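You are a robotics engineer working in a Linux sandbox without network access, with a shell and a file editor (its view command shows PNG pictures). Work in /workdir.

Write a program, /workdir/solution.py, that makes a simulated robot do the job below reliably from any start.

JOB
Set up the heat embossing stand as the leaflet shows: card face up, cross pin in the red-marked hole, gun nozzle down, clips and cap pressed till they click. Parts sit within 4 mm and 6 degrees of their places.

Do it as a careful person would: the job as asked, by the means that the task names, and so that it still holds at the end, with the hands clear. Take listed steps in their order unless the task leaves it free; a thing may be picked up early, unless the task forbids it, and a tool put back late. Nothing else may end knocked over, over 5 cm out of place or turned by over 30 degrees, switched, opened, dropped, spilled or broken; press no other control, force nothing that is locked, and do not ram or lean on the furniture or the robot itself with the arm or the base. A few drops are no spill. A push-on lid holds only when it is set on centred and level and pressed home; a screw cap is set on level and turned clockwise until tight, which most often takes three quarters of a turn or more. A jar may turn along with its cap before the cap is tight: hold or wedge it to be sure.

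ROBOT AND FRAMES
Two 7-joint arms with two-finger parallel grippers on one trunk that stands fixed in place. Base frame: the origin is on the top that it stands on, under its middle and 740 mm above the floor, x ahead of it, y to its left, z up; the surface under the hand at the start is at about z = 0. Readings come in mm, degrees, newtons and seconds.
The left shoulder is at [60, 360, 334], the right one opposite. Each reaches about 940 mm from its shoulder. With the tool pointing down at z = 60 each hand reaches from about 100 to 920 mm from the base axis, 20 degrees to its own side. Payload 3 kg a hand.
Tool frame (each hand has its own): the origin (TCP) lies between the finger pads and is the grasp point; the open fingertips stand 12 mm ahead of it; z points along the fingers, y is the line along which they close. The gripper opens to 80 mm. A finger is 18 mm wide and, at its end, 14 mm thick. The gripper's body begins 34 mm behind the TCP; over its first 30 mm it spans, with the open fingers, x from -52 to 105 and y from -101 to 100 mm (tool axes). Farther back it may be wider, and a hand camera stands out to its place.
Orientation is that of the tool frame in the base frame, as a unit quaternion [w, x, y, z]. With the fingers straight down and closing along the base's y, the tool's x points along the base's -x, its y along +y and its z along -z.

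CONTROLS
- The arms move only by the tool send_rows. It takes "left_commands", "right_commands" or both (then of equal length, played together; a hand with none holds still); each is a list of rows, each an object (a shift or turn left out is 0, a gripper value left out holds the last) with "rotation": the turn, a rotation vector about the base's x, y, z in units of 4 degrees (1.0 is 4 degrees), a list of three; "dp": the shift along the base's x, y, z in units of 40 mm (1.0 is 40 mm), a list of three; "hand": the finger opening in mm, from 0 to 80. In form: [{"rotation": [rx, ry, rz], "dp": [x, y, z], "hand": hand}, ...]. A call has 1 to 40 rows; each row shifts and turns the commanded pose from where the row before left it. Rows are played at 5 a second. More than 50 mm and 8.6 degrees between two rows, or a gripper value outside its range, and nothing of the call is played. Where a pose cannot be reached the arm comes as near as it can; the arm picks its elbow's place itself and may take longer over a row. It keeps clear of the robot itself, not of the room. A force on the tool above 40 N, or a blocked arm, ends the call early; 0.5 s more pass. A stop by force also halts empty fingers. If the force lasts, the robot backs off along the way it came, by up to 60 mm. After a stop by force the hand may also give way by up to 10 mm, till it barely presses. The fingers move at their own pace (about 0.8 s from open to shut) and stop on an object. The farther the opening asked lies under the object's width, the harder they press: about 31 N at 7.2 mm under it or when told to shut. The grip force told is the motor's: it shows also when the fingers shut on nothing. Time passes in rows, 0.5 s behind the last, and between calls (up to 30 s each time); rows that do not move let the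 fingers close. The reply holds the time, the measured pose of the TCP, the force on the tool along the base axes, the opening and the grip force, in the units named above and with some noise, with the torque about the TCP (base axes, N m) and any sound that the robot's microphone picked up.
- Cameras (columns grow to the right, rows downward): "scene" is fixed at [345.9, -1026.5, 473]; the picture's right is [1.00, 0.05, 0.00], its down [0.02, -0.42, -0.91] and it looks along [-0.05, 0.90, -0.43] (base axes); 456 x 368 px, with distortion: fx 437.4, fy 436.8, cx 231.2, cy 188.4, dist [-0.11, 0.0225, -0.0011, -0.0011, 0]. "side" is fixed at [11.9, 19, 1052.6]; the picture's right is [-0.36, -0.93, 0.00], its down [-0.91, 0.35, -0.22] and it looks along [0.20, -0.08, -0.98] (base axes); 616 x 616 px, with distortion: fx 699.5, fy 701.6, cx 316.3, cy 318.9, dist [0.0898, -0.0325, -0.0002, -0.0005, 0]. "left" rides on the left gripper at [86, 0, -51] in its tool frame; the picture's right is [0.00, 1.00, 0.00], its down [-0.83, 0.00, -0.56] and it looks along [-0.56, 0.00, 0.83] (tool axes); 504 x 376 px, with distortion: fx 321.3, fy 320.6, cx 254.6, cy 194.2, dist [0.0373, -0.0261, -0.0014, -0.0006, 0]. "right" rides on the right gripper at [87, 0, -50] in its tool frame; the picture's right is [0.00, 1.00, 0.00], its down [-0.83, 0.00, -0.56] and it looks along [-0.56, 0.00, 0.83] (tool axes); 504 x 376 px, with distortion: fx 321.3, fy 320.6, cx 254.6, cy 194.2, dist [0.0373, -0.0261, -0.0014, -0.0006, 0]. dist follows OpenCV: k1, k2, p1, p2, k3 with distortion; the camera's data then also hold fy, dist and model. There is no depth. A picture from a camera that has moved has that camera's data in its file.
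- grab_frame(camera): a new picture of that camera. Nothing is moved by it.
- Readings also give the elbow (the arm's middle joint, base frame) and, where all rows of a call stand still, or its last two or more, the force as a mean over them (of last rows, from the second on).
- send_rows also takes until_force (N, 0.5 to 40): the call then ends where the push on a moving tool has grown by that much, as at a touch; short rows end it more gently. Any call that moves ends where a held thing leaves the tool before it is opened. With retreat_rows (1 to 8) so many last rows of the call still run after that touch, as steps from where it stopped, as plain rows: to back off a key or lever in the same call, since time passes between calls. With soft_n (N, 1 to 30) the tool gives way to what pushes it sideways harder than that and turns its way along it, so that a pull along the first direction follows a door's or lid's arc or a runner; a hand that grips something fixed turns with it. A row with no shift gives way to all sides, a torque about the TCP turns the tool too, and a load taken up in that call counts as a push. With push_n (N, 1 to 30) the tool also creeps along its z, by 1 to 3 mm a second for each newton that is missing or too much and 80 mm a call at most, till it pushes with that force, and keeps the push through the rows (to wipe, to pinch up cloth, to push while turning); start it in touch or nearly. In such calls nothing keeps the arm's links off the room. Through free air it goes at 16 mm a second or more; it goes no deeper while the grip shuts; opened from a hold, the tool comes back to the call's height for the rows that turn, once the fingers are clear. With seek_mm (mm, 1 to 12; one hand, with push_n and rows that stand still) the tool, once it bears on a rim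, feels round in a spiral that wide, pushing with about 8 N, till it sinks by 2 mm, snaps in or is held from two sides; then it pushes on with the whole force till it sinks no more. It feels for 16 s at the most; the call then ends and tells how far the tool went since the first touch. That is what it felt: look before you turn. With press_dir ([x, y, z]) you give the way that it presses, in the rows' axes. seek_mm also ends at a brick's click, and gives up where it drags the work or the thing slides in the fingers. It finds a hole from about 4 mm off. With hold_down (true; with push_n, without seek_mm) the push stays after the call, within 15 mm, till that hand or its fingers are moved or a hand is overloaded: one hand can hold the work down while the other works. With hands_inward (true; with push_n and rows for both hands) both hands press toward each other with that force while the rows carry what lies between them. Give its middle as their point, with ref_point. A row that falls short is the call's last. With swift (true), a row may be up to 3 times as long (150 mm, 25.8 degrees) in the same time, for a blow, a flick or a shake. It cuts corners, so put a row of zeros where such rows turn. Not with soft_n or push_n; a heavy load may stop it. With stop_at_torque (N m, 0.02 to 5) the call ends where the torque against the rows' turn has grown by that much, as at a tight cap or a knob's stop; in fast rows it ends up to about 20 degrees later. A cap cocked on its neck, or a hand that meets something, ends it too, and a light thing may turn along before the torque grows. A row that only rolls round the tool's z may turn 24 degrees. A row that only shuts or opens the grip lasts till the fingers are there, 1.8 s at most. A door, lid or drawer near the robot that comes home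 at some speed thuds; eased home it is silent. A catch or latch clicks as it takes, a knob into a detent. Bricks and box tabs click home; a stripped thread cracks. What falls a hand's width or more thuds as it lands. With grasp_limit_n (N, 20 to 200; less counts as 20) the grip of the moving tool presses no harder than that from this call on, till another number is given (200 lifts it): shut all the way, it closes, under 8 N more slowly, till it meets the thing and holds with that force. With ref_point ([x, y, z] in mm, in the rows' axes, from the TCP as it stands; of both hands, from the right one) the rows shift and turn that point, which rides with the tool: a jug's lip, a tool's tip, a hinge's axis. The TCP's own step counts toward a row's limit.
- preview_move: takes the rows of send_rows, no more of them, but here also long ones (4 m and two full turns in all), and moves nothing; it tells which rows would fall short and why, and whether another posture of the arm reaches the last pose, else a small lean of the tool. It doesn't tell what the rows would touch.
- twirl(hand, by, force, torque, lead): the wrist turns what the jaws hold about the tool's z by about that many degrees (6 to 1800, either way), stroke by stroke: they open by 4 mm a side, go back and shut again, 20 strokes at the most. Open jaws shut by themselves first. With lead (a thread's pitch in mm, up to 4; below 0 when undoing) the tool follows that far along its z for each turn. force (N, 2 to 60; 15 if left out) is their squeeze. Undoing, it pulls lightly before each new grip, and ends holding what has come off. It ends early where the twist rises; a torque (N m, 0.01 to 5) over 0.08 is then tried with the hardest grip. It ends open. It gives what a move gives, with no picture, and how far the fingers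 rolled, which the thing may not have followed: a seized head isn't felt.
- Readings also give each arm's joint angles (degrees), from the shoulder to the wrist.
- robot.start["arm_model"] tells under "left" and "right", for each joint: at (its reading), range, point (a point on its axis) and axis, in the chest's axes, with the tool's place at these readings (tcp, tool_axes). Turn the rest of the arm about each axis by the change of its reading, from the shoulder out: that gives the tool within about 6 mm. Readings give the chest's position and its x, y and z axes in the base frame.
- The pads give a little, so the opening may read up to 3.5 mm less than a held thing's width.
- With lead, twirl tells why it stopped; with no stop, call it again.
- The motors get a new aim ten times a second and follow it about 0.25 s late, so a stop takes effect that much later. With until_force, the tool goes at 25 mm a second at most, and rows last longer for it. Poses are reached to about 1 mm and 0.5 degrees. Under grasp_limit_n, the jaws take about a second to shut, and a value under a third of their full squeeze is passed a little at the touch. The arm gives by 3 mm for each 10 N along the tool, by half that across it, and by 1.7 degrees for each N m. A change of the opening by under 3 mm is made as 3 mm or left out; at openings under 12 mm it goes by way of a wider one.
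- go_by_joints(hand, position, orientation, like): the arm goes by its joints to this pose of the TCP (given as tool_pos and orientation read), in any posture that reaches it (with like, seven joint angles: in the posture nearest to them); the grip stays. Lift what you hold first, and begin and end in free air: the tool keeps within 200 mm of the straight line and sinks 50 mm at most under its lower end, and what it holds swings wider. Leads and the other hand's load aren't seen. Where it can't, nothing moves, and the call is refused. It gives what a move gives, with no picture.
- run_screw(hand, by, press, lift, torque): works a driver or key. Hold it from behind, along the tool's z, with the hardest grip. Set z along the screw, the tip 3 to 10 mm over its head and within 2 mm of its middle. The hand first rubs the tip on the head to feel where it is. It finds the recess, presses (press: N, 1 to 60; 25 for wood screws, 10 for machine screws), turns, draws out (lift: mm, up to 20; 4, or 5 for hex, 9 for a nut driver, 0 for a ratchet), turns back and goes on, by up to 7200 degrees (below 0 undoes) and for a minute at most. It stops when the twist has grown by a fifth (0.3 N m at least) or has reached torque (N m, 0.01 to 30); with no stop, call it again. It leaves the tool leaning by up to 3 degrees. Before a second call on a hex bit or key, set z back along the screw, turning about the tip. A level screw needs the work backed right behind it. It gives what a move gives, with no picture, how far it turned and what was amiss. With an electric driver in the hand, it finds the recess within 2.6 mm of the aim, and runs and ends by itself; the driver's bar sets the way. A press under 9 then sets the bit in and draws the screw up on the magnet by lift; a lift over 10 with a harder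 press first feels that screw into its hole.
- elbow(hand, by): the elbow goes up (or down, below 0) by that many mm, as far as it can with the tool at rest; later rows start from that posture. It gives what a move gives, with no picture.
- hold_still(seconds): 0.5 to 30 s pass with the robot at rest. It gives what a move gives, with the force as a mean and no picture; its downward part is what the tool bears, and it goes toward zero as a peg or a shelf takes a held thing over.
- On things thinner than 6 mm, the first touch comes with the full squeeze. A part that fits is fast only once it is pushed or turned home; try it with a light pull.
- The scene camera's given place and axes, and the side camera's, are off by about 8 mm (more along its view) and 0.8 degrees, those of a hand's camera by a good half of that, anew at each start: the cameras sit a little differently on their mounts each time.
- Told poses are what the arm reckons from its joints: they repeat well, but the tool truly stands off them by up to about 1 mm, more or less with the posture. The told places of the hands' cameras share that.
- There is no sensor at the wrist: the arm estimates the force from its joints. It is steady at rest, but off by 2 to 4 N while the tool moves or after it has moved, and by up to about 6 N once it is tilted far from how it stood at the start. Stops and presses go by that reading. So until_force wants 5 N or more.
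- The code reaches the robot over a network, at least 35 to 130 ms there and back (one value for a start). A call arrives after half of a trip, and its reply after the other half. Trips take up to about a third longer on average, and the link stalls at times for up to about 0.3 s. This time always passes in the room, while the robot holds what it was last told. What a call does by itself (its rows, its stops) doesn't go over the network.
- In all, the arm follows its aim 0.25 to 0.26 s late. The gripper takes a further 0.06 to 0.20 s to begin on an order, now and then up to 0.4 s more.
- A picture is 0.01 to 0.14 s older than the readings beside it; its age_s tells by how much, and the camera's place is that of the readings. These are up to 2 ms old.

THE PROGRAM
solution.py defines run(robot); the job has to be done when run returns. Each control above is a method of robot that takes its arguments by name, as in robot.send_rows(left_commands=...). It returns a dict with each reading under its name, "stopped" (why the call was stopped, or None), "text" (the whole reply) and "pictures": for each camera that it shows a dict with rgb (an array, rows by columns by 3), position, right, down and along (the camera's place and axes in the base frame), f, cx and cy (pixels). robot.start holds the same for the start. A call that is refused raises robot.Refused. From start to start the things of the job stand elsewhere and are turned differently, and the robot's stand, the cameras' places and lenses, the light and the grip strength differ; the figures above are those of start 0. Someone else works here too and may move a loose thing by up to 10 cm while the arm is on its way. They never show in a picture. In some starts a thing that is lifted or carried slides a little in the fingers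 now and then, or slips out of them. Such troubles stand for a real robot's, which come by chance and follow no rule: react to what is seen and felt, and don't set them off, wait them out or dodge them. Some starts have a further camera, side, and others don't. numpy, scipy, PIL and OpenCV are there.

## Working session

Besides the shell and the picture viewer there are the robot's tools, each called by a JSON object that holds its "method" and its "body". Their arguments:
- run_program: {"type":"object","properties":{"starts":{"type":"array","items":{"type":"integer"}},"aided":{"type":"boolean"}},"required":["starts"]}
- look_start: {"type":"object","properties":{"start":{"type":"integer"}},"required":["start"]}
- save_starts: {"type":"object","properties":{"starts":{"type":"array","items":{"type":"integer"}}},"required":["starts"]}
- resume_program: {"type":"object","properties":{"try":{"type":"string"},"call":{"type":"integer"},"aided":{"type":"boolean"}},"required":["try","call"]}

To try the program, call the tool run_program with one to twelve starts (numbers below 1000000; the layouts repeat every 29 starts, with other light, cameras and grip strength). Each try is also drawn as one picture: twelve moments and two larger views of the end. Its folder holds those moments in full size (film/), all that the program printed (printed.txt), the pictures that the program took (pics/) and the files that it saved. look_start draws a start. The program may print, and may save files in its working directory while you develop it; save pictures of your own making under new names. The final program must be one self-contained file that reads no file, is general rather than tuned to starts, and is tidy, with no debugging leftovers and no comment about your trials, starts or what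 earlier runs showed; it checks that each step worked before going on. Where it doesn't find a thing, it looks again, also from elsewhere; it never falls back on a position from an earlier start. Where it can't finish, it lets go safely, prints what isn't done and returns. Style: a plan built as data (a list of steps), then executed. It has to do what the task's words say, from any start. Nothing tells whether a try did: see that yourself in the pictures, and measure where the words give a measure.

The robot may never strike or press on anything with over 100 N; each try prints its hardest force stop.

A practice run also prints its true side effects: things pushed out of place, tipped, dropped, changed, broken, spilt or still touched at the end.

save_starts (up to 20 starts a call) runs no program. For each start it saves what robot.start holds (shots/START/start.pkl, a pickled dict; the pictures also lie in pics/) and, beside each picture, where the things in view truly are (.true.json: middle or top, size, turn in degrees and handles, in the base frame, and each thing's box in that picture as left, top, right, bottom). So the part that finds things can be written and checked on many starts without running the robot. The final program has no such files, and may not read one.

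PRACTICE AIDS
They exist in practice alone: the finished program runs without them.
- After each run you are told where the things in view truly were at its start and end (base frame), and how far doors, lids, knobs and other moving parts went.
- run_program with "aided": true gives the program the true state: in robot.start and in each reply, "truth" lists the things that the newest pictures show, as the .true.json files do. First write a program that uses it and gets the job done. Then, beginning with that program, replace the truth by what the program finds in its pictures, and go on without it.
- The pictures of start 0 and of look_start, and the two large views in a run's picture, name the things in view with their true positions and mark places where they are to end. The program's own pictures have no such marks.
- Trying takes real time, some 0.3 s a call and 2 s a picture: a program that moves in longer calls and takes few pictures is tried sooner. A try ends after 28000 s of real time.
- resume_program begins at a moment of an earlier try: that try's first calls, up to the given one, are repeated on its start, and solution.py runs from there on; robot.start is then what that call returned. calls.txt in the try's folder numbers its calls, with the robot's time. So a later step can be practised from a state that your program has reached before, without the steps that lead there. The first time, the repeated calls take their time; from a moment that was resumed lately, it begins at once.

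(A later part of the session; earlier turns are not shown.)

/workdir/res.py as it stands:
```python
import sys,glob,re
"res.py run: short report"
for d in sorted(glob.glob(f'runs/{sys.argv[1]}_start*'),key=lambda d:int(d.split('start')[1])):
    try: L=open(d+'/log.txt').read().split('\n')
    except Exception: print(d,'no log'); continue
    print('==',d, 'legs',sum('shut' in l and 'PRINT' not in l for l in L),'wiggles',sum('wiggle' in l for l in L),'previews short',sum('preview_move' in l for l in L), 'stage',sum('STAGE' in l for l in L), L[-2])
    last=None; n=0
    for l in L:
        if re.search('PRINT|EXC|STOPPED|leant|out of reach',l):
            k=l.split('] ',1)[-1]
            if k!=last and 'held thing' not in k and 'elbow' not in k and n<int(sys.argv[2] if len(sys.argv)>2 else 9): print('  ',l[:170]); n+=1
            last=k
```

```bash
cd /workdir && cat src/h_skills.py; cat dev.py ov.py
```

```text
# ---------------------------------------------------------------- getting about and looking

OVERVIEW = {"left": [(400, 290, 20), (400, 60, 20), (240, 100, 34), (260, 300, 34)],
            "right": [(400, -400, 20), (400, -170, 20), (240, -70, 34), (260, -270, 34)]}


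def go(scene, arm, pose, opening=None):
    """Bring a hand and its load to a pose by the first route that the arm can follow."""
    load = (arm.load, arm.load.in_hand) if arm.load else ()
    for path in routes(scene, arm, arm.pose, pose, max(arm.gap, opening or 0), *load):
        if arm.reaches(path):
            arm.follow(path, opening)
            return arm.raise_elbow()
    raise Trouble(f"the {arm.name} hand has no free path")


def park(scene, arm):
    if not near(arm.pose, arm.parking, 30, 20):
        go(scene, arm, arm.parking)
        arm.untwist()


def make_way(scene, arm):
    for other in scene.arms:
        if other is not arm:
            park(scene, other)


def travel(scene, arm, pose, opening=None):
    """Go to a pose with the other arm out of the way."""
    make_way(scene, arm)
    go(scene, arm, pose, opening)


def look_from(scene, arm, pose):
    travel(scene, arm, pose, 80)
    return arm.look()


def overview(scene):
    """Pictures of the whole worktop from above."""
    return [look_from(scene, arm, arm.aimed([x, y, 400], 0, tilt, 0))
            for arm in scene.arms for x, y, tilt in OVERVIEW[arm.name]]


def look_round(scene, point, length=260, count=2):
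    """Pictures of a point from well different sides."""
    ways = list(itertools.product(range(0, 360, 30), (5, 20, 35)))
    tools = np.array([[arm.aimed(point, heading, tilt, length) for heading, tilt in ways] for arm in scene.arms])
    costs = np.array([awkwardness(arm.side, poses) + 0.5 * near(arm.pose, arm.parking, 30, 20)
                      + np.where(room(poses, *hand_points(80), scene.obstacles()).min(1) > 18, 0, np.inf)
                      for arm, poses in zip(scene.arms, tools)])
    rays = (tools @ CAMERA)[..., :3, 2]
    views = []
    while len(views) < count and np.isfinite(costs.min()):
        index = np.unravel_index(np.argmin(costs), costs.shape)
        costs[index] = np.inf
        with suppress(Trouble):
            views.append(look_from(scene, scene.arms[index[0]], tools[index]))
            costs += 3 * np.exp(-np.square(angle(rays, rays[index]) / 25))
    return views


def survey(scene):
    """Calibrate the hand cameras and find everything."""
    views = overview(scene)
    for arm in scene.arms:
        find_fingers(finger_view([view for view in views if view.mount is arm.mount]))
    middle = likely_places(BASE, 0, np.arange(0, 360, 4), views, count=1)[0].middle
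    for arm in scene.arms[::-1]:
        views += [look_from(scene, arm, arm.aimed(middle, heading * arm.side, tilt, 330))
                  for heading, tilt in ((-50, 10), (50, 20))]
    scene.find_stand(views)
    for part in scene.parts.values():
        scene.find_at_start(part, views)
    for part in scene.parts.values():
        if part.lost:
            with suppress(Trouble):
                relocate(scene, part)
    return views


def inspect(scene):
    """Look the stand over from three sides; a part that has left its place counts as loose again."""
    views = look_round(scene, scene.base.body.middle + 50 * Z, 340, 3)
    scene.track(views)
    for part in [part for part in scene.parts.values() if part.place]:
        if not (scene.confirm(part, views) and part.place.holds(part)):
            with suppress(Trouble):
                look_closer(scene, part)
            if part.lost or not part.place.holds(part):
                print(f"The {part.name} has left its place.")
                part.place = None


def relocate(scene, part, place=None):
    """Look for a part round the point where it was last, and in the place it was bound for; then everywhere."""
    part.lost = True
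    guesses = [Body(part.kind.shape, place.goal)] if place else []
    if part.body:
        spot = part.body.middle
        views = look_round(scene, spot, 340, 3)
        scene.track(views)
        scene.find(part, views, (spot[:2] - 160, np.minimum(spot[:2] + 160, scene.region[1])), guesses + [part.body])
    if part.lost:
        scene.find(part, overview(scene), scene.region, guesses)
    if part.lost:
        raise Trouble(f"the {part.name} was not found")


# ---------------------------------------------------------------- taking and placing

NUDGES = np.array([(0, 0), (0, 0), (0, 1), (0, -1), (1, 0), (-1, 0), (0, 2), (0, -2), (1, 1), (-1, -1), (1, -1), (-1, 1)])


def opening_for(leg):
    return min(80, leg.grip.width + 30)


def feasible(scene, part, leg):
    """Whether the arm can go through with a leg; the end that it cannot reach is shunned from now on."""
    arm, before = leg.arm, backed(leg.taking, STAND_OFF)
    hover = shift(-leg.place.travel * leg.place.direction) @ leg.leaving
    make_way(scene, arm)
    path = []
    for ways, ends in ((routes(scene, arm, arm.pose, before, opening_for(leg)), [leg.taking]),
                       (routes(scene, arm, leg.taking, hover, leg.grip.width, part, leg.grip.in_hand),
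                        [leg.leaving, backed(leg.leaving, STAND_OFF)])):
        path = next(filter(arm.reaches, (path + way + through([way[-1], *ends]) for way in ways)), None)
        if not path:
            arm.shunned.append(ends[0])
            return False
    return True


def make_room(scene, part, place):
    """Move aside one of the fewest parts that keep the hands from this one; a pot may even leave its ring for it."""
    points = np.vstack([part.body.points, carry(place.goal, part.kind.shape.skin[0])])
    gaps = {other: other.body.gap(points).min() for other in scene.parts.values()
            if not (other.lost or other is part) and (not other.place or other.kind.shape in POTS.values())}
    blockers = sorted((other for other in gaps if gaps[other] < 100), key=lambda other: (not other.place, -gaps[other]))
    if blockers and best_leg(scene.without(blockers), part, place):
        for other in blockers:
            fewer = [each for each in blockers if each is not other]
            if fewer and best_leg(scene.without(fewer), part, place):
                blockers = fewer
        for other in blockers[::-1]:
            for spot in free_places(scene, other):
                leg = best_leg(scene, other, spot)
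                if leg and leg.place is spot:
                    print(f"Moving the {other.name} aside to get at the {part.name}.")
                    return move(scene, other, spot)
    raise Trouble(f"no grip on the {part.name} leaves the hand enough room")


def approach(scene, part, place):
    """Plan a leg and look at the part from just before the grip, till plan and picture agree."""
    looked, looks, doubted = None, 0, []
    for _ in range(24):
        leg = best_leg(scene, part, place, 0.7 * looks)
        if not leg:
            make_room(scene, part, place)
            looked = None
            continue
        arm, before = leg.arm, backed(leg.taking, STAND_OFF)
        if not feasible(scene, part, leg):
            continue
        if looked is arm and near(arm.pose, before, 12, 12):
            return leg
        travel(scene, arm, before, opening_for(leg))
        looked, looks, view = arm, looks + 1, arm.look()
        if not scene.refine(part, view):
            part.lost = True
            raise Trouble(f"the {part.name} is not where it was")
        for other in scene.missing(view, part):
            if other not in doubted:
                print(f"The {other.name} seems to have been moved.")
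                looked, doubted = None, doubted + [other]
                relocate(scene, other)
    raise Trouble(f"no arm reaches the {part.name} and its place")


def take(scene, part, leg):
    """Grip a part; at a thin one the fingertips dig on till they are below it or touch what it lies on."""
    arm, kind, width = leg.arm, part.kind, leg.grip.width
    opening, aim = min(80, width + PLAY_TO_TAKE), backed(leg.taking, -kind.dig)
    arm.follow(line(arm.pose, backed(leg.taking, STAND_OFF)) * 2, opening)
    for rest, step in ((5, 5), (0, 2), (0, 2)):
        if not near(arm.pose, aim, 0.7, 0.7):
            arm.feel(backed(aim, rest), step)
    if not near(arm.pose, leg.taking, 2 + kind.dig, 2):
        raise Trouble(f"the hand touched something on its way to the {part.name}")
    arm.shut(kind.squeeze)
    for _ in range(3):
        if kind.dig and arm.gap > width + 0.4:
            arm.open(opening)
            arm.send(arm.rows([backed(arm.pose, 0.9)]) + [{}])
            arm.shut(kind.squeeze)
    if not width - 4 < arm.gap < width + 2.5:
        raise Trouble(f"the fingers shut to {arm.gap:.0f} mm, which does not fit the {part.name}")
    held = inverse(arm.pose) @ leg.taking
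    centred = shift(-held[1, 3] * Y) @ turn(swing(held[:3, 1], Y), held[:3, 3]) @ held
    arm.load, arm.span = part, width
    part.in_hand, part.views, part.place, part.clicked = centred @ leg.grip.in_hand, [], None, False


def feel_home(arm, home, place):
    """Go on toward the tool's pose at the place while there is headway; tell how far short it ends."""
    direction, before = place.direction, np.inf
    across = unit(np.cross(direction, [0.9, 0.1, 0.1]))
    for _ in range(10):
        left = (home[:3, 3] - arm.pose[:3, 3]) @ direction
        arm.feel(shift((left + place.beyond) * direction) @ arm.pose, force=7 if np.isinf(before) else 10)
        short = (home[:3, 3] - arm.pose[:3, 3]) @ direction
        if short < place.slack or short > before - 1:
            break
        before = short
        arm.wiggle(np.c_[across, np.cross(direction, across), direction])
    return short


def put(scene, part, leg):
    """Bring the part to its place and feel it home, with small nudges while it is held up short."""
    arm, place, clicks = leg.arm, leg.place, leg.arm.clicks
    spin = inverse(place.goal) @ leg.leaving @ leg.grip.in_hand
    tip = np.ptp(part.kind.shape.bounds, axis=0) / 2 * place.way

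    def tool_at(depth, nudge=(0, 0)):
        return shift(depth * place.direction) @ place.goal @ shift([*nudge, 0]) @ spin @ inverse(part.in_hand)

    def draw_back():
        depth = (arm.pose[:3, 3] - tool_at(0)[:3, 3]) @ place.direction
        arm.follow(line(arm.pose, shift(-(depth + place.travel) * place.direction) @ arm.pose, 8))

    scene.follow_load(arm)
    if place.on_way(part):
        draw_back()
    travel(scene, arm, tool_at(-place.travel))
    for nudge in NUDGES * place.stride:
        view = arm.look()
        scene.measure_load(arm, view)
        if place.host:
            scene.track([view])
        if not near(tool_at(0), leg.leaving, 40, 30):
            raise Trouble(f"the {part.name} has slid too far in the fingers")
        arm.settle(tool_at(-place.travel, nudge), carry(part.in_hand, part.kind.shape.middle + tip))
        short = feel_home(arm, tool_at(0, nudge), place)
        if short < place.slack:
            break
        draw_back()
    else:
        raise Trouble(f"the {part.name} is held up {short:.0f} mm short of its place")
    if place.preload:
        arm.send(arm.rows(line(arm.pose, tool_at(place.preload, nudge), 1.5)) + [{}])
    if place.clicks and arm.clicks == clicks:
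        arm.press(place.direction)
    part.clicked = arm.clicks > clicks
    let_go(scene, arm)


def let_go(scene, arm):
    """Open the fingers a little and draw them off."""
    if arm.load:
        scene.follow_load(arm)
    arm.open(arm.gap + PLAY_TO_LEAVE + 1)
    arm.follow(line(arm.pose, backed(arm.pose, STAND_OFF), 10))


def put_back(scene, part, leg):
    """Return a part to where it was taken from; failing that, lower it till it touches something."""
    arm = leg.arm
    try:
        put(scene, part, replace(leg, leaving=leg.taking, place=resting_place(leg.taking @ leg.grip.in_hand)))
    except Trouble:
        if arm.load:
            arm.feel(shift(-arm.pose[2, 3] * Z) @ arm.pose)
        let_go(scene, arm)


def move(scene, part, place):
    """Carry a part one leg toward its place and look where it has come to rest."""
    leg = approach(scene, part, place)
    try:
        take(scene, part, leg)
        put(scene, part, leg)
    except Trouble:
        leg.arm.shunned += [leg.taking, leg.leaving]
        if leg.arm.load:
            put_back(scene, part, leg)
        else:
            let_go(scene, leg.arm)
        raise
    check(scene, part, leg.place, leg.arm.look())


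def check(scene, part, place, view):
    """Measure a part that has been set down; if it does not show in its place, look from other sides too."""
    scene.track([view])
    if not (scene.confirm(part, [view]) and (place.holds(part) or not place.host)):
        look_closer(scene, part)


def look_closer(scene, part):
    """Measure a part together with the stand from close by; search for it if it does not show there."""
    views = look_round(scene, part.body.middle, 240 + part.kind.shape.radius / 2)
    scene.track(views)
    if not scene.confirm(part, views):
        relocate(scene, part)


def press_home(scene, part, place):
    """Press on top of a part with the shut fingers."""
    top = part.kind.shape.bounds[1][2] + FINGERTIP
    tools = np.array([part.body.pose @ shift(top * Z) @ turn(heading * Z) @ DOWN for heading in ROUND])
    costs = np.array([awkwardness(arm.side, tools) for arm in scene.arms]) + crowding(tools, 0, scene.obstacles(part))
    if np.isinf(costs.min()):
        raise Trouble(f"there is no room to press the {part.name}")
    index = np.unravel_index(np.argmin(costs), costs.shape)
    arm, tool = scene.arms[index[0]], tools[index[1]]
    travel(scene, arm, backed(tool, STAND_OFF))
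    arm.shut()
    arm.feel(backed(tool, -4), 3)
    clicks = arm.clicks
    for step in (1.0, 2.5, 4.0):
        if arm.clicks == clicks:
            arm.press(place.direction, step)
    part.clicked = arm.clicks > clicks
    arm.follow(line(arm.pose, backed(tool, STAND_OFF), 10), 50)
    check(scene, part, place, arm.look())
import sys,glob,json,pickle,os,time,types
import numpy as np, cv2
from mont import mont
def source(): return ''.join(open(f).read() for f in sorted(glob.glob('/workdir/src/*.py')))
open('/workdir/main.py','w').write(source())
from main import *
import main
CAMT=frame(np.array([[0,1,0],[-0.826,0,-0.564],[-0.564,0,0.826]]).T,[86.5,0,-50.5])
def loadpic(f):
    j=json.load(open(f[:-4]+'.json')); j['rgb']=cv2.imread(f)[:,:,::-1].copy(); return j
def survey(run):
    s=int(run.split('start')[1]); st=pickle.load(open(f'shots/{s}/start.pkl','rb')); out={}
    for h in SIDES:
        q=st[h+'_orientation']; tool=frame(Rotation.from_quat(q[1:]+q[:1]).as_matrix(),st[h+'_tool_pos']); m=Mount()
        out[h]=[]
        for f in sorted(glob.glob(f'runs/{run}/pics/*_{h}.png'),key=lambda f:int(os.path.basename(f).split('_')[0]))[1:]:
            j=loadpic(f); out[h].append(View(j,st[h+'_finger_gap'],m))
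    f=glob.glob(f'runs/{run}/**/truth.json',recursive=True)
    if f: return out,json.load(open(f[0]))
    T={}
    for f in glob.glob(f'shots/{s%29 if s>39 else s}/pics/*.true.json'):
        j=json.load(open(f)); j=j if isinstance(j,list) else [v for v in j.values() if isinstance(v,list)][0]
        for t in j:
            if 'centre' in t: T[t['name'],tuple(t['centre'])]=t
    return {h:out[h][:6] for h in out},list(T.values())
def draw(view,bodies,others=(),size=450,extra=None,pad=15):
    P=[view.edges(b,others)[0] for b in bodies]+([extra] if extra is not None else []); P=np.vstack(P)
    if len(P)<3: return None
    uv=view.project(P)[0]; H,W=view.image.shape[:2]
    lo=np.maximum(uv.min(0)-pad,0).astype(int); hi=np.minimum(uv.max(0)+pad,[W,H]).astype(int); S=size/max(hi-lo)
    im=(255*(view.image[lo[1]:hi[1],lo[0]:hi[0],::-1]/255.)**.7).astype(np.uint8); im=cv2.resize(im,None,fx=S,fy=S,interpolation=cv2.INTER_CUBIC)
    for q in uv: cv2.circle(im,tuple(((q-lo+.5)*S*4-2).astype(int)),4,(0,255,0),-1,cv2.LINE_AA,2)
    return im
np.set_printoptions(precision=2,suppress=True,linewidth=200)
def calibrated(run):
    V,T=survey(run); b=[x for x in T if x['name']=='stand base'][0]['centre']
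    for h in V: find_fingers(finger_view(V[h]))
    allv=V['left']+V['right']; return V,allv,T,calibrate(Body(BASE,shift([b[0],b[1],9])),allv)
def dims(make,par,cases,reach=(3,2,2),spread=(3,3,3,.01,.01,3)):
    "make(par)->Shape; cases: list of (pose,views,others). fits par"
    from scipy.optimize import least_squares
    par=dict(par); keys=list(par); cases=[list(c) for c in cases]
    for pix in reach:
        sh=make(par); A=[];B=[]; res=[]
        alt=[make({**par,k:par[k]+1e-3}) for k in keys]
        for a in alt: a.step=sh.step
        H=np.eye(len(keys))*1e-2; gsum=np.zeros(len(keys))
        for c in cases:
            body=fit(Body(sh,c[0]),c[1],spread,c[2],pix); c[0]=body.pose; rows=[];O=[];W=[]
            for v in c[1]:
                e=carry(inverse(body.pose),v.eye); P0,T0,out=sh.contour(e); P=carry(body.pose,P0); ok=v.sees(P,body,c[2])
                if ok.sum()<2: continue
                alts=[a.contour(e)[0] for a in alt]
                if any(len(x)!=len(P0) for x in alts): continue
                uv,n,g=v.trace(P[ok],T0[ok]@body.pose[:3,:3].T); o,cl=v.search(uv,n,pix)
                J=np.array([dot((x-P0)[ok]@body.pose[:3,:3].T,g)/1e-3 for x in alts]).T
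                rows.append(np.c_[J,levers(P[ok],g,body.middle)]);O.append(o);W.append(cl/(1+(o/.5)**2))
            if not rows: continue
            R=np.vstack(rows);O=np.concatenate(O);W=np.concatenate(W); n=len(keys); res.append(O[W>.1])
            M=R.T*W@R+np.diag([0]*n+list(4/np.array(spread)**2)); g=R.T*W@O; K=M[:n,n:]@np.linalg.inv(M[n:,n:])
            H+=M[:n,:n]-K@M[n:,:n]; gsum+=g[:n]-K@g[n:]
        st=np.linalg.solve(H,gsum)*1.3; par={k:par[k]+d for k,d in zip(keys,st)}
    sd=np.sqrt(np.diag(np.linalg.inv(H)))*.5
    print('med %.2f'%np.median(abs(np.concatenate(res))),' '.join(f'{k}={par[k]:.2f}±{s:.2f}' for k,s in zip(keys,sd)))
    return par,cases

def shape_of(n): return BASE if n=='base' else KINDS['clip' if 'clip' in n else n].shape
def records(run):
    R=pickle.load(open(glob.glob(f'runs/{run}/**/rec.pkl',recursive=True)[0],'rb'))
    files=sorted([f for f in glob.glob(f'runs/{run}/pics/*.png') if not os.path.basename(f).startswith('000_')],key=lambda f:int(os.path.basename(f).split('_')[0]))
    def view(i): d=R['views'][i]; return View(loadpic(files[i]),d['gap'],Mount(d['mount']))
    for r in R['rec']: r['bodies']={k:Body(shape_of(k),p) for k,p in r['poses'].items()}
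    return R['rec'],view
from dev import *
"ov.py run cols size n[:name+name]... overlay of the records at call numbers"
rec,view=records(sys.argv[1]); show=[]
for a in sys.argv[4:]:
    n,*names=a.split(':'); rs=[r for r in rec if r['n']==int(n)]; r=rs[-1]; B=r['bodies']; names=names or [x['name'] for x in rs]
    v=view(r['view']); im=cv2.resize((255*(v.image[:,:,::-1]/255.)**.7).astype(np.uint8),None,fx=float(sys.argv[3]),fy=float(sys.argv[3]),interpolation=cv2.INTER_CUBIC); S=float(sys.argv[3])
    for k,c in zip(names,[(0,255,0),(0,255,255),(255,0,255),(255,255,0)]):
        k=[x for x in B if k in x][0]
        for q in v.project(v.edges(B[k],[b for j,b in B.items() if j!=k])[0])[0]: cv2.circle(im,tuple(((q+.5)*S*4-2).astype(int)),4,c,-1,cv2.LINE_AA,2)
    cv2.putText(im,a,(5,15),0,.5,(255,255,255)); show.append(im)
mont(show,int(sys.argv[2]),'v/s.png')
```

```bash
cd /workdir && python3 res.py 040 30; grep -v "elbow\|settle" runs/040_start3/log.txt | awk '/holder/{f=1} f' | cut -c1-200 | head -120
```

```text
== runs/040_start0 legs 10 wiggles 1 previews short 0 stage 6 [382 545] cpu 104 MB 252 elbow [410. 391. -372.]
   [1 0] PRINT drops copper pot cap pin
   [202 274] PRINT forced drop copper pot [381. -287. 89.]
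   [206 281] PRINT Trying again, as the copper pot has left the fingers.
   [309 428] PRINT forced drop pin [417. 2. 195.]
   [313 434] PRINT Trying again, as the pin has left the fingers.
   [330 458] PRINT Trying again, as no grip on the pin leaves the hand enough room.
   [380 538] PRINT Stopping, as the pin could not be brought to its place.
   [380 538] PRINT Not done: push the pin through the red-marked hole; lower the holder down the column onto the pin; press the cap on the column; hang the gun nozzle down i
== runs/040_start1 legs 6 wiggles 2 previews short 0 stage 0 [555 700] cpu 110 MB 257 elbow [461. 415. -485.]
   [1 0] PRINT drops copper pot holder column
   [210 285] PRINT forced drop copper pot [352. -188. 90.]
   [214 292] PRINT Trying again, as the copper pot has left the fingers.
   [261 344] PRINT Trying again, as the copper pot was not found.
   [553 694] PRINT Stopping, as the copper pot could not be brought to its place.
   [553 694] PRINT Not done: stand the copper pot in its ring; stand the silver pot in its ring; stand the column in its socket; push the pin through the red-marked hole; lo
== runs/040_start2 legs 15 wiggles 4 previews short 0 stage 2 [519 665] cpu 96 MB 247 elbow [387. 380. -421.]
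   [1 0] PRINT drops clip tile silver pot
   [68 102] PRINT forced drop tile [401. -65. 150.]
   [72 109] PRINT Trying again, as the tile has left the fingers.
   [127 174] PRINT forced drop clip [292. 188. 39.]
   [131 180] PRINT Trying again, as the first clip has left the fingers.
   [272 340] PRINT forced drop silver pot [316. -145. 89.]
   [276 346] PRINT Trying again, as the silver pot has left the fingers.
   [517 657] PRINT The stand is set up.
== runs/040_start3 legs 19 wiggles 32 previews short 0 stage 4 [823 1157] cpu 114 MB 240 elbow [423. 400. -414.]
   [1 0] PRINT drops pin gold pot tile
   [68 96] PRINT forced drop tile [454. 301. 46.]
   [72 103] PRINT Trying again, as the tile has left the fingers.
   [215 277] PRINT forced drop gold pot [381. -186. 37.]
   [337 432] PRINT Trying again, as the gold pot has slid too far in the fingers.
   [462 576] PRINT forced drop pin [425. -234. 218.]
   [466 582] PRINT Trying again, as the pin has left the fingers.
   [551 701] PRINT Trying again, as the holder has left the fingers.
   [701 990] PRINT Trying again, as the holder is held up 40 mm short of its place.
   [821 1151] PRINT The stand is set up.
== runs/040_start4 legs 18 wiggles 1 previews short 12 stage 11 [613 812] cpu 114 MB 243 elbow [395. 427. -411.]
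   [1 0] PRINT drops copper pot pin silver pot
   [181 237] PRINT Trying again, as the gold pot is not where it was.
   [277 358] PRINT forced drop copper pot [201. 34. 40.]
   [281 364] PRINT Trying again, as the copper pot has left the fingers.
   [337 436] PRINT forced drop silver pot [438. -128. 88.]
   [341 443] PRINT Trying again, as the silver pot has left the fingers.
   [446 581] PRINT forced drop pin [326. -236. 58.]
   [450 588] PRINT Trying again, as the pin has left the fingers.
   [611 803] PRINT The stand is set up.
== runs/040_start12 legs 16 wiggles 31 previews short 0 stage 7 [784 1097] cpu 112 MB 255 elbow [414. 424. -413.]
   [1 0] PRINT drops column card clip
   [129 193] PRINT forced drop card [402. -165. 119.]
   [133 200] PRINT Trying again, as the card has left the fingers.
   [163 245] PRINT forced drop clip [405. -218. 80.]
   [167 251] PRINT Trying again, as the first clip has left the fingers.
   [412 602] PRINT Trying again, as the first clip is held up 7 mm short of its place.
   [613 862] PRINT forced drop column [478. -164. 57.]
   [617 868] PRINT Trying again, as the column has left the fingers.
   [782 1085] PRINT The stand is set up.
[54 52] find holder e[0. -0.3 -0. ] lean 0.0/0 yaw 0.0/-90
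[54 52] find card e[0.8 -0.1 -0.6] lean 0.0/0 yaw -0.1/-90
[54 52] find tile e[0.2 -0. 0.6] lean 9.2/9 yaw 0.2/-90
[54 52] find pin e[1.1 -0.9 -0. ] lean 90.0/91
[54 52] find first clip e[0.7 -0.2 -0. ] lean 0.0/0
[54 52] find second clip e[1. -0.7 -0. ] lean 0.0/0
[54 52] find gold pot e[0.9 -0.2 -0.2] lean 0.0/0
[54 52] find copper pot e[0.9 -0.3 -0.2] lean 0.0/0
[54 52] find silver pot e[1.1 -0.4 -0.2] lean 0.0/0
[54 52] find cap e[1.3 -0.7 -0. ] lean 0.0/0
[54 52] leg tile left [453. 304. 21.] tilt 9 cam 90 -> [403. -65. 37.] tilt 0 cam 90 1.9s
[60 87] refine tile e[0.9 0.1 -0. ] lean 9.1/9 yaw 0.3/-90 0.77 13
[60 87] leg tile left [454. 304. 21.] tilt 9 cam 90 -> [403. -65. 37.] tilt 0 cam 90 1.8s
[66 96] shut 55.3 [-4. 21. 15. 152. 34. 6. -115.] [322. 14. 6. -95.]
[68 96] PRINT forced drop tile [454. 301. 46.]
[72 103] PRINT Trying again, as the tile has left the fingers.
[86 123] track base e[1.2 -0.4 -0.6] lean 0.0/0 yaw -0.1/-90 0.21 |
[86 123] find tile e[1.5 -0.1 -0.6] lean 8.0/9 yaw -179.4/-90
[86 123] leg tile left [454. 293. 24.] tilt 32 cam 90 -> [403. -78. 39.] tilt 40 cam 90 1.7s
[94 135] refine tile e[1.3 0. 0.5] lean 8.9/9 yaw -179.4/-90 0.90 4
[94 135] leg tile left [453. 293. 26.] tilt 31 cam 91 -> [403. -78. 39.] tilt 40 cam 90 1.7s
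[100 144] shut 55.3 [2. 23. 13. 143. -61. 42. -18.] [365. 38. 35. -41.]
[105 150] load tile e[1.5 -0.8 0.7] lean 0.5/1 yaw -179.8/-90 0.86
[105 150] track base e[1.9 -0.4 -0.2] lean 0.0/0 yaw 0.0/-90 0.60 |
[110 156] short 0.4
[114 160] track base e[1.9 -0.5 -0.2] lean 0.0/0 yaw -0.0/-90 0.61 |
[114 160] confirm ok tile e[2.1 -0.7 0.5] lean 0.6/0 yaw -179.6/-90 0.93
[114 160] leg card right [381. 205. 31.] tilt 0 cam -90 -> [404. -66. 44.] tilt 0 cam -90 0.1s
[122 170] refine card e[0.9 -0.2 -1.4] lean 0.0/0 yaw -0.1/-90 0.91 13
[122 170] leg card right [381. 205. 30.] tilt 0 cam -90 -> [404. -66. 44.] tilt 0 cam -90 0.1s
[129 178] shut 52.9 [42. 46. 19. 102. -23. 36. -15.] [569. 0. 34. -29.]
[133 183] load card e[0.2 -0.5 -1.5] lean 0.5/0 yaw 0.3/-90 0.78
[133 183] track base e[0.8 -0.6 -1.2] lean 0.0/0 yaw -0.2/-90 0.51 |
[136 187] feel touch [-0.7 -0. 3.4] F [-0.2, -0.9, -1.1] gap 52.9
[136 187] short 1.4
[140 191] track base e[0.5 -0.4 -1.1] lean 0.0/0 yaw -0.2/-90 0.62 |
[140 191] confirm ok card e[0.6 -1.1 -0.2] lean 1.2/0 yaw -0.3/-90 0.74
[140 191] leg first clip right [245. 237. 26.] tilt 0 cam -60 -> [402. -118. 50.] tilt 0 cam -100 1.0s
[147 198] refine first clip e[0.9 -0.6 -0. ] lean 0.0/0 0.76 13
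[147 198] leg first clip right [245. 236. 26.] tilt 0 cam -60 -> [402. -118. 50.] tilt 0 cam -100 1.1s
[153 205] shut 16.6 [56. 42. 17. 108. -21. 33. -34.] [546. 0. 32. -47.]
[157 209] load first clip e[0.1 -1.9 -0.5] lean 0.4/0 0.67
[157 209] track base e[0.3 -0.6 -1.2] lean 0.0/0 yaw -0.1/-90 0.69 |
[159 213] feel touch [0.3 -0.1 4.5] F [-1.2, -0.5, 1.4] gap 16.6
[159 213] short 2.5
[164 218] send_rows heard = snap -0.6 26.4
[169 222] track base e[0.4 -0.2 -1. ] lean 0.0/0 yaw -0.1/-90 0.70 |
[169 222] confirm ok first clip e[0.3 -0.6 -0.6] lean 0.7/0 0.86
[169 222] leg second clip right [179. 118. 17.] tilt 0 cam -60 -> [403. -12. 51.] tilt 0 cam -90 1.0s
[175 228] refine second clip e[1.1 -0.9 -0. ] lean 0.0/0 0.79 13
[175 228] leg second clip right [179. 118. 17.] tilt 0 cam -60 -> [403. -12. 51.] tilt 0 cam -90 1.0s
[182 236] shut 16.4 [56. 30. 16. 135. -26. 18. -26.] [419. 0. 16. -44.]
[186 239] load second clip e[0.2 -1.8 -0.3] lean 0.1/0 0.69
[186 239] track base e[0.7 -0.6 -1. ] lean 0.0/0 yaw -0.2/-90 0.59 |
[187 241] feel touch [-0.5 -0.3 9.6] F [0.7, -1.3, 0.0] gap 16.4
[188 246] wiggle [403.3 -11.9 56.1] [-1.3, -0.4, -1.1]
[189 247] feel touch [-0.4 -0.2 4.2] F [0.6, -0.8, 0.9] gap 16.4
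[189 247] short 2.2
[193 251] send_rows heard = snap -0.7 18.4
[198 256] track base e[0.4 -0.6 -1. ] lean 0.0/0 yaw 0.0/-90 0.58 |
[198 256] confirm ok second clip e[0.7 -0.7 -0.7] lean 0.5/0 0.84
[198 256] leg gold pot left [235. -180. 40.] tilt 0 cam 60 -> [380. -187. 53.] tilt 0 cam 60 0.7s
[206 266] refine gold pot e[1. -0.4 -0.2] lean 0.0/0 0.41 13
[206 266] leg gold pot left [235. -180. 40.] tilt 0 cam 60 -> [380. -187. 53.] tilt 0 cam 60 0.7s
[213 275] shut 33.8 [62. 33. 9. 122. -10. 26. -41.] [486. 0. 26. -48.]
[215 277] PRINT forced drop gold pot [381. -186. 37.]
[217 280] shut 32.2 [52. 37. 8. 108. -7. 36. -56.] [548. 0. 36. -61.]
[220 282] load gold pot e[1.9 -1.4 13. ] lean 0.4/1 0.30
[220 282] track base e[2. -0.5 -0.3] lean 0.0/0 yaw 0.1/-90 0.80 |
[225 287] feel touch [-0.1 -0.2 15. ] F [0.5, -0.2, 1.1] gap 32.2
[226 292] wiggle [381.9 -187.6 68.1] [0.8, 1.5, 3.4]
[227 293] feel touch [-0.1 -0.3 14.9] F [1.5, 0.9, -0.6] gap 32.2
[227 293] short 12.9
[230 295] load gold pot e[1.4 -1.3 12.7] lean 0.2/0 0.31
[230 295] track base e[2.5 -0.5 -0.2] lean 0.0/0 yaw -0.1/-90 0.83 |
[231 296] feel touch [0.6 -0.5 14.9] F [1.4, 1.2, 0.5] gap 31.7
[232 301] wiggle [382.3 -187.4 68.1] [0.5, -1.4, 1.1]
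[233 302] feel touch [-0. -0.1 14.9] F [0.5, -0.3, -1.0] gap 31.7
[233 302] short 12.9
[236 304] load gold pot e[1.7 -1.1 12.7] lean 0.1/1 0.29
[236 304] track base e[2.7 -0.4 -0.2] lean 0.0/0 yaw -0.2/-90 0.85 |
[241 309] feel touch [-0.1 -0.5 15.6] F [0.4, -2.3, -1.1] gap 31.7
[242 314] wiggle [382.3 -185.5 68.9] [-0.1, -4.0, 2.0]
[243 315] feel touch [-0.8 -0.5 15.4] F [0.4, -2.1, -0.5] gap 31.7
[243 315] short 13.4
[246 317] load gold pot e[4.4 2.7 13.6] lean 3.2/3 0.35
[246 317] track base e[2.6 -0.2 -0.3] lean 0.0/0 yaw -0.2/-90 0.86 |
[255 326] feel touch [-0.6 -0.1 17.4] F [1.1, 3.4, 1.7] gap 32.4
[256 331] wiggle [379.6 -191.5 70. ] [-0.4, 7.0, 5.5]
[257 332] feel touch [0.2 -0.1 17.5] F [0.7, 4.0, 1.9] gap 32.4
[257 332] short 15.5
[260 334] load gold pot e[3. 1.6 13.8] lean 8.7/8 0.39
[260 334] track base e[2.6 -0.6 -0.1] lean 0.0/0 yaw -0.2/-90 0.84 |
[264 339] feel touch [-0.2 -0.3 16.5] F [2.0, 2.5, 2.5] gap 32.6
[265 344] wiggle [380.6 -191.6 70.3] [-1.4, 8.0, 9.4]
[266 345] feel touch [-0.2 -0.1 17.1] F [0.4, 2.6, 2.7] gap 32.6
[266 345] short 15.1
[269 347] load gold pot e[3.6 2.7 13.5] lean 8.5/10 0.43
[269 347] track base e[2.8 -0.8 -0.3] lean 0.0/0 yaw -0.2/-90 0.84 |
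[278 356] feel touch [0.2 -0.2 16.9] F [1.8, -2.5, 1.1] gap 32.6
[279 361] wiggle [380. -191.2 70.5] [3.0, 0.3, 3.6]
[280 362] feel touch [-0.2 0.1 16.9] F [1.9, 0.4, -0.4] gap 32.6
[280 362] short 14.9
[283 364] load gold pot e[2.8 1.7 13. ] lean 2.0/12 0.28
[283 364] track base e[2.6 -0.8 -0.2] lean 0.0/0 yaw -0.3/-90 0.82 |
[292 373] feel touch [-0.1 -0.2 16.5] F [0.0, 0.0, 0.0] gap 32.6
[293 378] wiggle [382.5 -186.9 69. ] [1.2, 0.3, 5.0]
[294 379] feel touch [-0.7 0.1 16.1] F [1.0, 0.9, 2.2] gap 32.6
[294 379] short 14.1
[297 381] load gold pot e[4.1 4.3 12.8] lean 0.3/4 0.35
[297 381] track base e[2.5 -0.8 -0.2] lean 0.0/0 yaw -0.4/-90 0.84 |
[306 390] feel touch [0.1 -0.5 16.8] F [-0.9, 0.7, -1.0] gap 32.8
[307 395] wiggle [380.6 -193.7 70. ] [0.1, 1.1, 5.4]
[308 396] feel touch [0.1 -0.1 16.8] F [0.8, -0.2, 0.8] gap 32.8
[308 396] short 14.8
[311 398] load gold pot e[2.6 -0.3 12.1] lean 6.2/18 0.22
[311 398] track base e[2.7 0.1 -0.4] lean 0.0/0 yaw -0.2/-90 0.77 |
[314 402] feel touch [0.6 0.9 15.6] F [1.4, 1.0, 1.0] gap 32.8
[315 406] wiggle [384.9 -185.4 67.3] [-0.2, 3.3, 4.9]
[316 408] feel touch [-0. 0.1 15.3] F [-0.3, 1.0, 0.8] gap 32.8
```

```bash
cd /workdir && awk -F'[][ ]' '$2>=462' runs/040_start3/log.txt | grep -v "elbow\|settle\|wiggle\|feel" | cut -c1-230 | head -90
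```

```text
[462 576] PRINT forced drop pin [425. -234. 218.]
[463 577] send_rows heard = thud, thud -0.1 -0.2
[466 582] PRINT Trying again, as the pin has left the fingers.
[480 600] track base e[1.3 -0.1 -0.6] lean 0.0/0 yaw 0.1/-90 0.52 | column e[1.6 -0.2 -0.3] lean 0.0/0 yaw 0.2/-90 0.45 |
[480 600] find pin e[0.3 -0.6 -0. ] lean 90.0/91
[480 600] leg pin left [427. -245. 27.] tilt 10 cam -78 -> [497. 185. 27.] tilt 5 cam 90 STAGE 1.7s
[488 618] refine pin e[2.1 -0.8 -0. ] lean 90.0/91 0.67 4
[488 618] leg pin left [428. -246. 27.] tilt 10 cam -78 -> [497. 185. 27.] tilt 5 cam 90 STAGE 1.7s
[495 628] shut 16.4 [49. 53. 13. 87. -31. 42. -177.] [619. 11. 39. -191.]
[499 636] load pin e[1.8 -0.1 -0.3] lean 90.2/92 0.57
[505 644] short -0.2
[509 648] track base e[1.3 -0.1 -0.5] lean 0.0/0 yaw 0.1/-90 0.00 | column e[1.6 -0.2 -0.2] lean 0.0/0 yaw 0.2/-90 0.00 |
[509 648] confirm ok pin e[1.9 -0.4 -0.5] lean 90.6/91 0.71
[509 648] leg pin left [495. 180. 26.] tilt 27 cam 89 -> [477. -94. 118.] tilt 30 cam 97 0.4s
[515 652] refine pin e[2.1 -0.1 -0. ] lean 90.0/91 0.76 2
[515 652] leg pin left [495. 181. 25.] tilt 26 cam 89 -> [478. -94. 117.] tilt 30 cam 97 0.4s
[521 659] shut 16.4 [45. 30. -17. 132. -25. 35. -39.] [439. 27. 38. -44.]
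[525 664] load pin e[1.8 -1.1 -0.5] lean 90.0/91 0.74
[525 664] track base e[1.6 0.1 -0.5] lean 0.0/0 yaw 0.2/-90 0.69 | column e[1.7 -0.5 -0.2] lean 0.0/0 yaw -0.4/-90 0.73 |
[528 673] short -0.1
[532 677] track base e[1.6 0.1 -0.6] lean 0.0/0 yaw 0.2/-90 0.62 | column e[1.5 -0.7 -0.3] lean 0.0/0 yaw 0.2/-90 0.60 |
[532 677] confirm ok pin e[1.7 0.1 -0.2] lean 90.1/93 0.76
[532 677] leg holder right [385. 95. 26.] tilt 20 cam 0 -> [448. -66. 129.] tilt 20 cam 0 0.1s
[535 683] joints left [39. -14. -35. 111. -8. 81. 7.] -> [0. -11. -0. 111. -0. 80. 0.] 1.9 s [560. 360. 470.]
[541 690] refine holder e[-0. -0.6 -0. ] lean 0.0/0 yaw -0.1/-90 0.72 13
[541 690] leg holder right [385. 94. 26.] tilt 20 cam -0 -> [448. -66. 129.] tilt 20 cam 0 0.1s
[547 697] shut 13.3 [39. 34. 14. 123. -68. 25. -67.] [451. 26. 13. -104.]
[549 698] STOPPED stopped in row 4 (right hand): the held thing left the tool; the commanded pose is now the measured one
[551 701] PRINT Trying again, as the holder has left the fingers.
[563 718] track base e[0.4 -0. -0.5] lean 0.0/0 yaw 0.1/-90 0.57 | column e[0.1 -0.6 -0.2] lean 0.0/0 yaw -0.5/-90 0.75 |
[563 718] find holder e[-0.1 -0.5 -0. ] lean 0.0/0 yaw 0.4/-89
[563 718] leg holder right [389. 95. 28.] tilt 15 cam -180 -> [447. -65. 131.] tilt 15 cam 180 0.1s
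[569 724] refine holder e[-0.4 -0.6 -0. ] lean 0.0/0 yaw 0.4/-89 0.61 4
[569 724] leg holder right [389. 95. 28.] tilt 15 cam -180 -> [447. -65. 131.] tilt 15 cam 180 0.1s
[575 731] shut 13.1 [48. 33. 4. 124. -48. 19. 96.] [458. 18. 14. 69.]
[579 735] load holder e[-0.3 -1. 4.1] lean 1.4/3 yaw -0.4/-90 0.26
[579 735] track base e[0.4 -0.3 -0.8] lean 0.0/0 yaw 0.2/-90 0.37 | column e[0.2 -1. -0.5] lean 0.0/0 yaw 0.2/-90 0.55 |
[590 765] short 3.2
[593 768] load holder e[-0.1 -1. 4. ] lean 0.4/2 yaw 0.0/-90 0.28
[593 768] track base e[0.1 -0.2 -0.9] lean 0.0/0 yaw 0.2/-90 0.36 | column e[-0.1 -1. -0.6] lean 0.0/0 yaw 0.3/-90 0.55 |
[601 796] short 2.9
[604 799] load holder e[-0.5 -1.1 3.5] lean 0.4/2 yaw 0.1/-90 0.28
[604 799] track base e[-0.2 0.1 -0.9] lean 0.0/0 yaw 0.3/-90 0.37 | column e[-0.5 0.2 -0.6] lean 0.0/0 yaw 0.6/-90 0.55 |
[615 829] short 48.1
[618 831] load holder e[-0.3 -1.4 4.4] lean 2.2/17 yaw 0.9/-90 0.29
[618 831] track base e[0.4 -0.2 -0.8] lean 0.0/0 yaw 0.1/-90 0.56 | column e[-1. -0.3 -0.5] lean 1.2/0 yaw 0.4/-90 0.55 |
[622 843] short 44.7
[625 845] load holder e[0.3 -1. 3.1] lean 2.8/21 yaw 0.3/-90 0.28
[625 845] track base e[0.3 -0.3 -0.9] lean 0.0/0 yaw 0.2/-90 0.48 | column e[-1.2 -0.2 -0.6] lean 1.2/0 yaw 0.4/-90 0.53 |
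[629 857] short 44.9
[632 859] load holder e[-0.2 -0.8 3.9] lean 1.1/19 yaw 0.4/-90 0.27
[632 859] track base e[0.6 -0.3 -0.9] lean 0.0/0 yaw 0.1/-90 0.52 | column e[-0.8 -1.1 -0.6] lean 1.2/0 yaw 0.1/-90 0.61 |
[640 880] short 39.1
[643 882] load holder e[-2.5 -1.1 8.5] lean 0.4/31 yaw 0.2/-91 0.25
[643 882] track base e[0.6 -0.4 -0.9] lean 0.0/0 yaw 0.1/-90 0.58 | column e[-0.8 -1.2 -0.6] lean 1.2/0 yaw -0.1/-90 0.53 |
[647 894] short 39.7
[650 896] load holder e[-2.3 0. 7.3] lean 1.7/31 yaw -0.4/-91 0.28
[650 896] track base e[0.4 -0.2 -1. ] lean 0.0/0 yaw 0.3/-90 0.57 | column e[-1.1 0.1 -0.7] lean 1.2/0 yaw 0.3/-91 0.58 |
[659 917] short 39.9
[662 920] load holder e[-2.6 -0.1 8.7] lean 1.3/31 yaw 0.2/-90 0.26
[662 920] track base e[0.4 -0.3 -0.9] lean 0.0/0 yaw 0.3/-90 0.54 | column e[-1.1 -1. -0.6] lean 1.2/0 yaw 0.2/-90 0.53 |
[667 932] short 40.8
[670 934] load holder e[-1.8 -0.9 8.3] lean 2.3/31 yaw 0.0/-90 0.29
[670 934] track base e[0.5 -0.4 -0.9] lean 0.0/0 yaw 0.3/-90 0.56 | column e[-1. -0.1 -0.7] lean 1.2/0 yaw 0.3/-90 0.51 |
[675 947] short 40.1
[678 950] load holder e[-2.6 -0.1 9. ] lean 0.9/31 yaw -0.5/-89 0.29
[678 950] track base e[0.3 -0.3 -1. ] lean 0.0/0 yaw 0.1/-90 0.58 | column e[-1.1 -1.2 -0.7] lean 1.2/0 yaw 0.2/-89 0.49 |
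[683 962] short 40.1
[686 965] load holder e[-1.9 0.4 8.7] lean 2.1/33 yaw 0.2/-89 0.27
[686 965] track base e[0.4 -0.3 -0.9] lean 0.0/0 yaw 0.3/-90 0.51 | column e[-1.1 -0.2 -0.6] lean 1.2/0 yaw 0.4/-90 0.49 |
[691 978] short 39.8
[696 983] load holder e[-1.1 0.6 3.5] lean 0.4/12 yaw 0.2/-88 0.22
[699 988] short 1.3
[701 990] PRINT Trying again, as the holder is held up 40 mm short of its place.
[710 1001] track base e[0.3 -0.1 -0.9] lean 0.0/0 yaw 0.1/-90 0.57 | column e[-2.2 -0.1 -0.6] lean 1.2/0 yaw 0.2/-90 0.18 |
[710 1001] confirm ok holder e[0.4 -0.6 -0.1] lean 0.3/0 yaw 2.4/-87 0.80
[710 1001] leg holder left [390. 94. 26.] tilt 30 cam 2 -> [445. -66. 128.] tilt 31 cam 0 0.1s
[719 1016] refine holder e[0.7 -0.7 -0. ] lean 0.0/0 yaw 2.5/-87 0.49 3
[719 1016] leg holder left [391. 94. 26.] tilt 30 cam 2 -> [445. -66. 128.] tilt 31 cam 0 0.1s
[726 1023] shut 13.3 [11. 24. 26. 145. -115. 30. -34.] [312. 51. -2. -94.]
[730 1027] load holder e[1. -0.2 0.1] lean 1.1/1 yaw 0.6/-89 0.73
[730 1027] track base e[2.3 -0.7 -0.6] lean 0.0/0 yaw 0.2/-90 0.69 | column e[1.3 -0.2 -0.3] lean 0.0/0 yaw 0.1/-90 0.88 |
[732 1036] short 0.1
[736 1040] track base e[2.3 -0.5 -0.3] lean 0.0/0 yaw 0.3/-90 0.65 | column e[1.2 -0.2 0. ] lean 1.2/1 yaw 0.2/-90 0.62 |
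[736 1040] confirm ok holder e[1.1 -0.7 1.4] lean 3.8/3 yaw 0.2/-90 0.77
[736 1040] leg cap right [222. 11. 23.] tilt 10 cam -90 -> [476. -66. 188.] tilt 10 cam -90 0.8s
[745 1054] refine cap e[1.2 -1.2 -0. ] lean 0.0/0 0.71 13
[745 1054] leg cap right [222. 11. 23.] tilt 10 cam -91 -> [476. -66. 188.] tilt 10 cam -90 0.7s
[752 1062] shut 26.3 [29. 26. 32. 144. -41. 28. 8.] [363. 5. 22. -19.]
[756 1066] load cap e[0.3 -1.8 -0.4] lean 1.4/2 0.76
```

```bash
cd /workdir && python3 ov.py 040_start3 2 1.2 579:holder:column 618:holder:column 643:holder:column 730:holder:column
```

```text
(no output)
```

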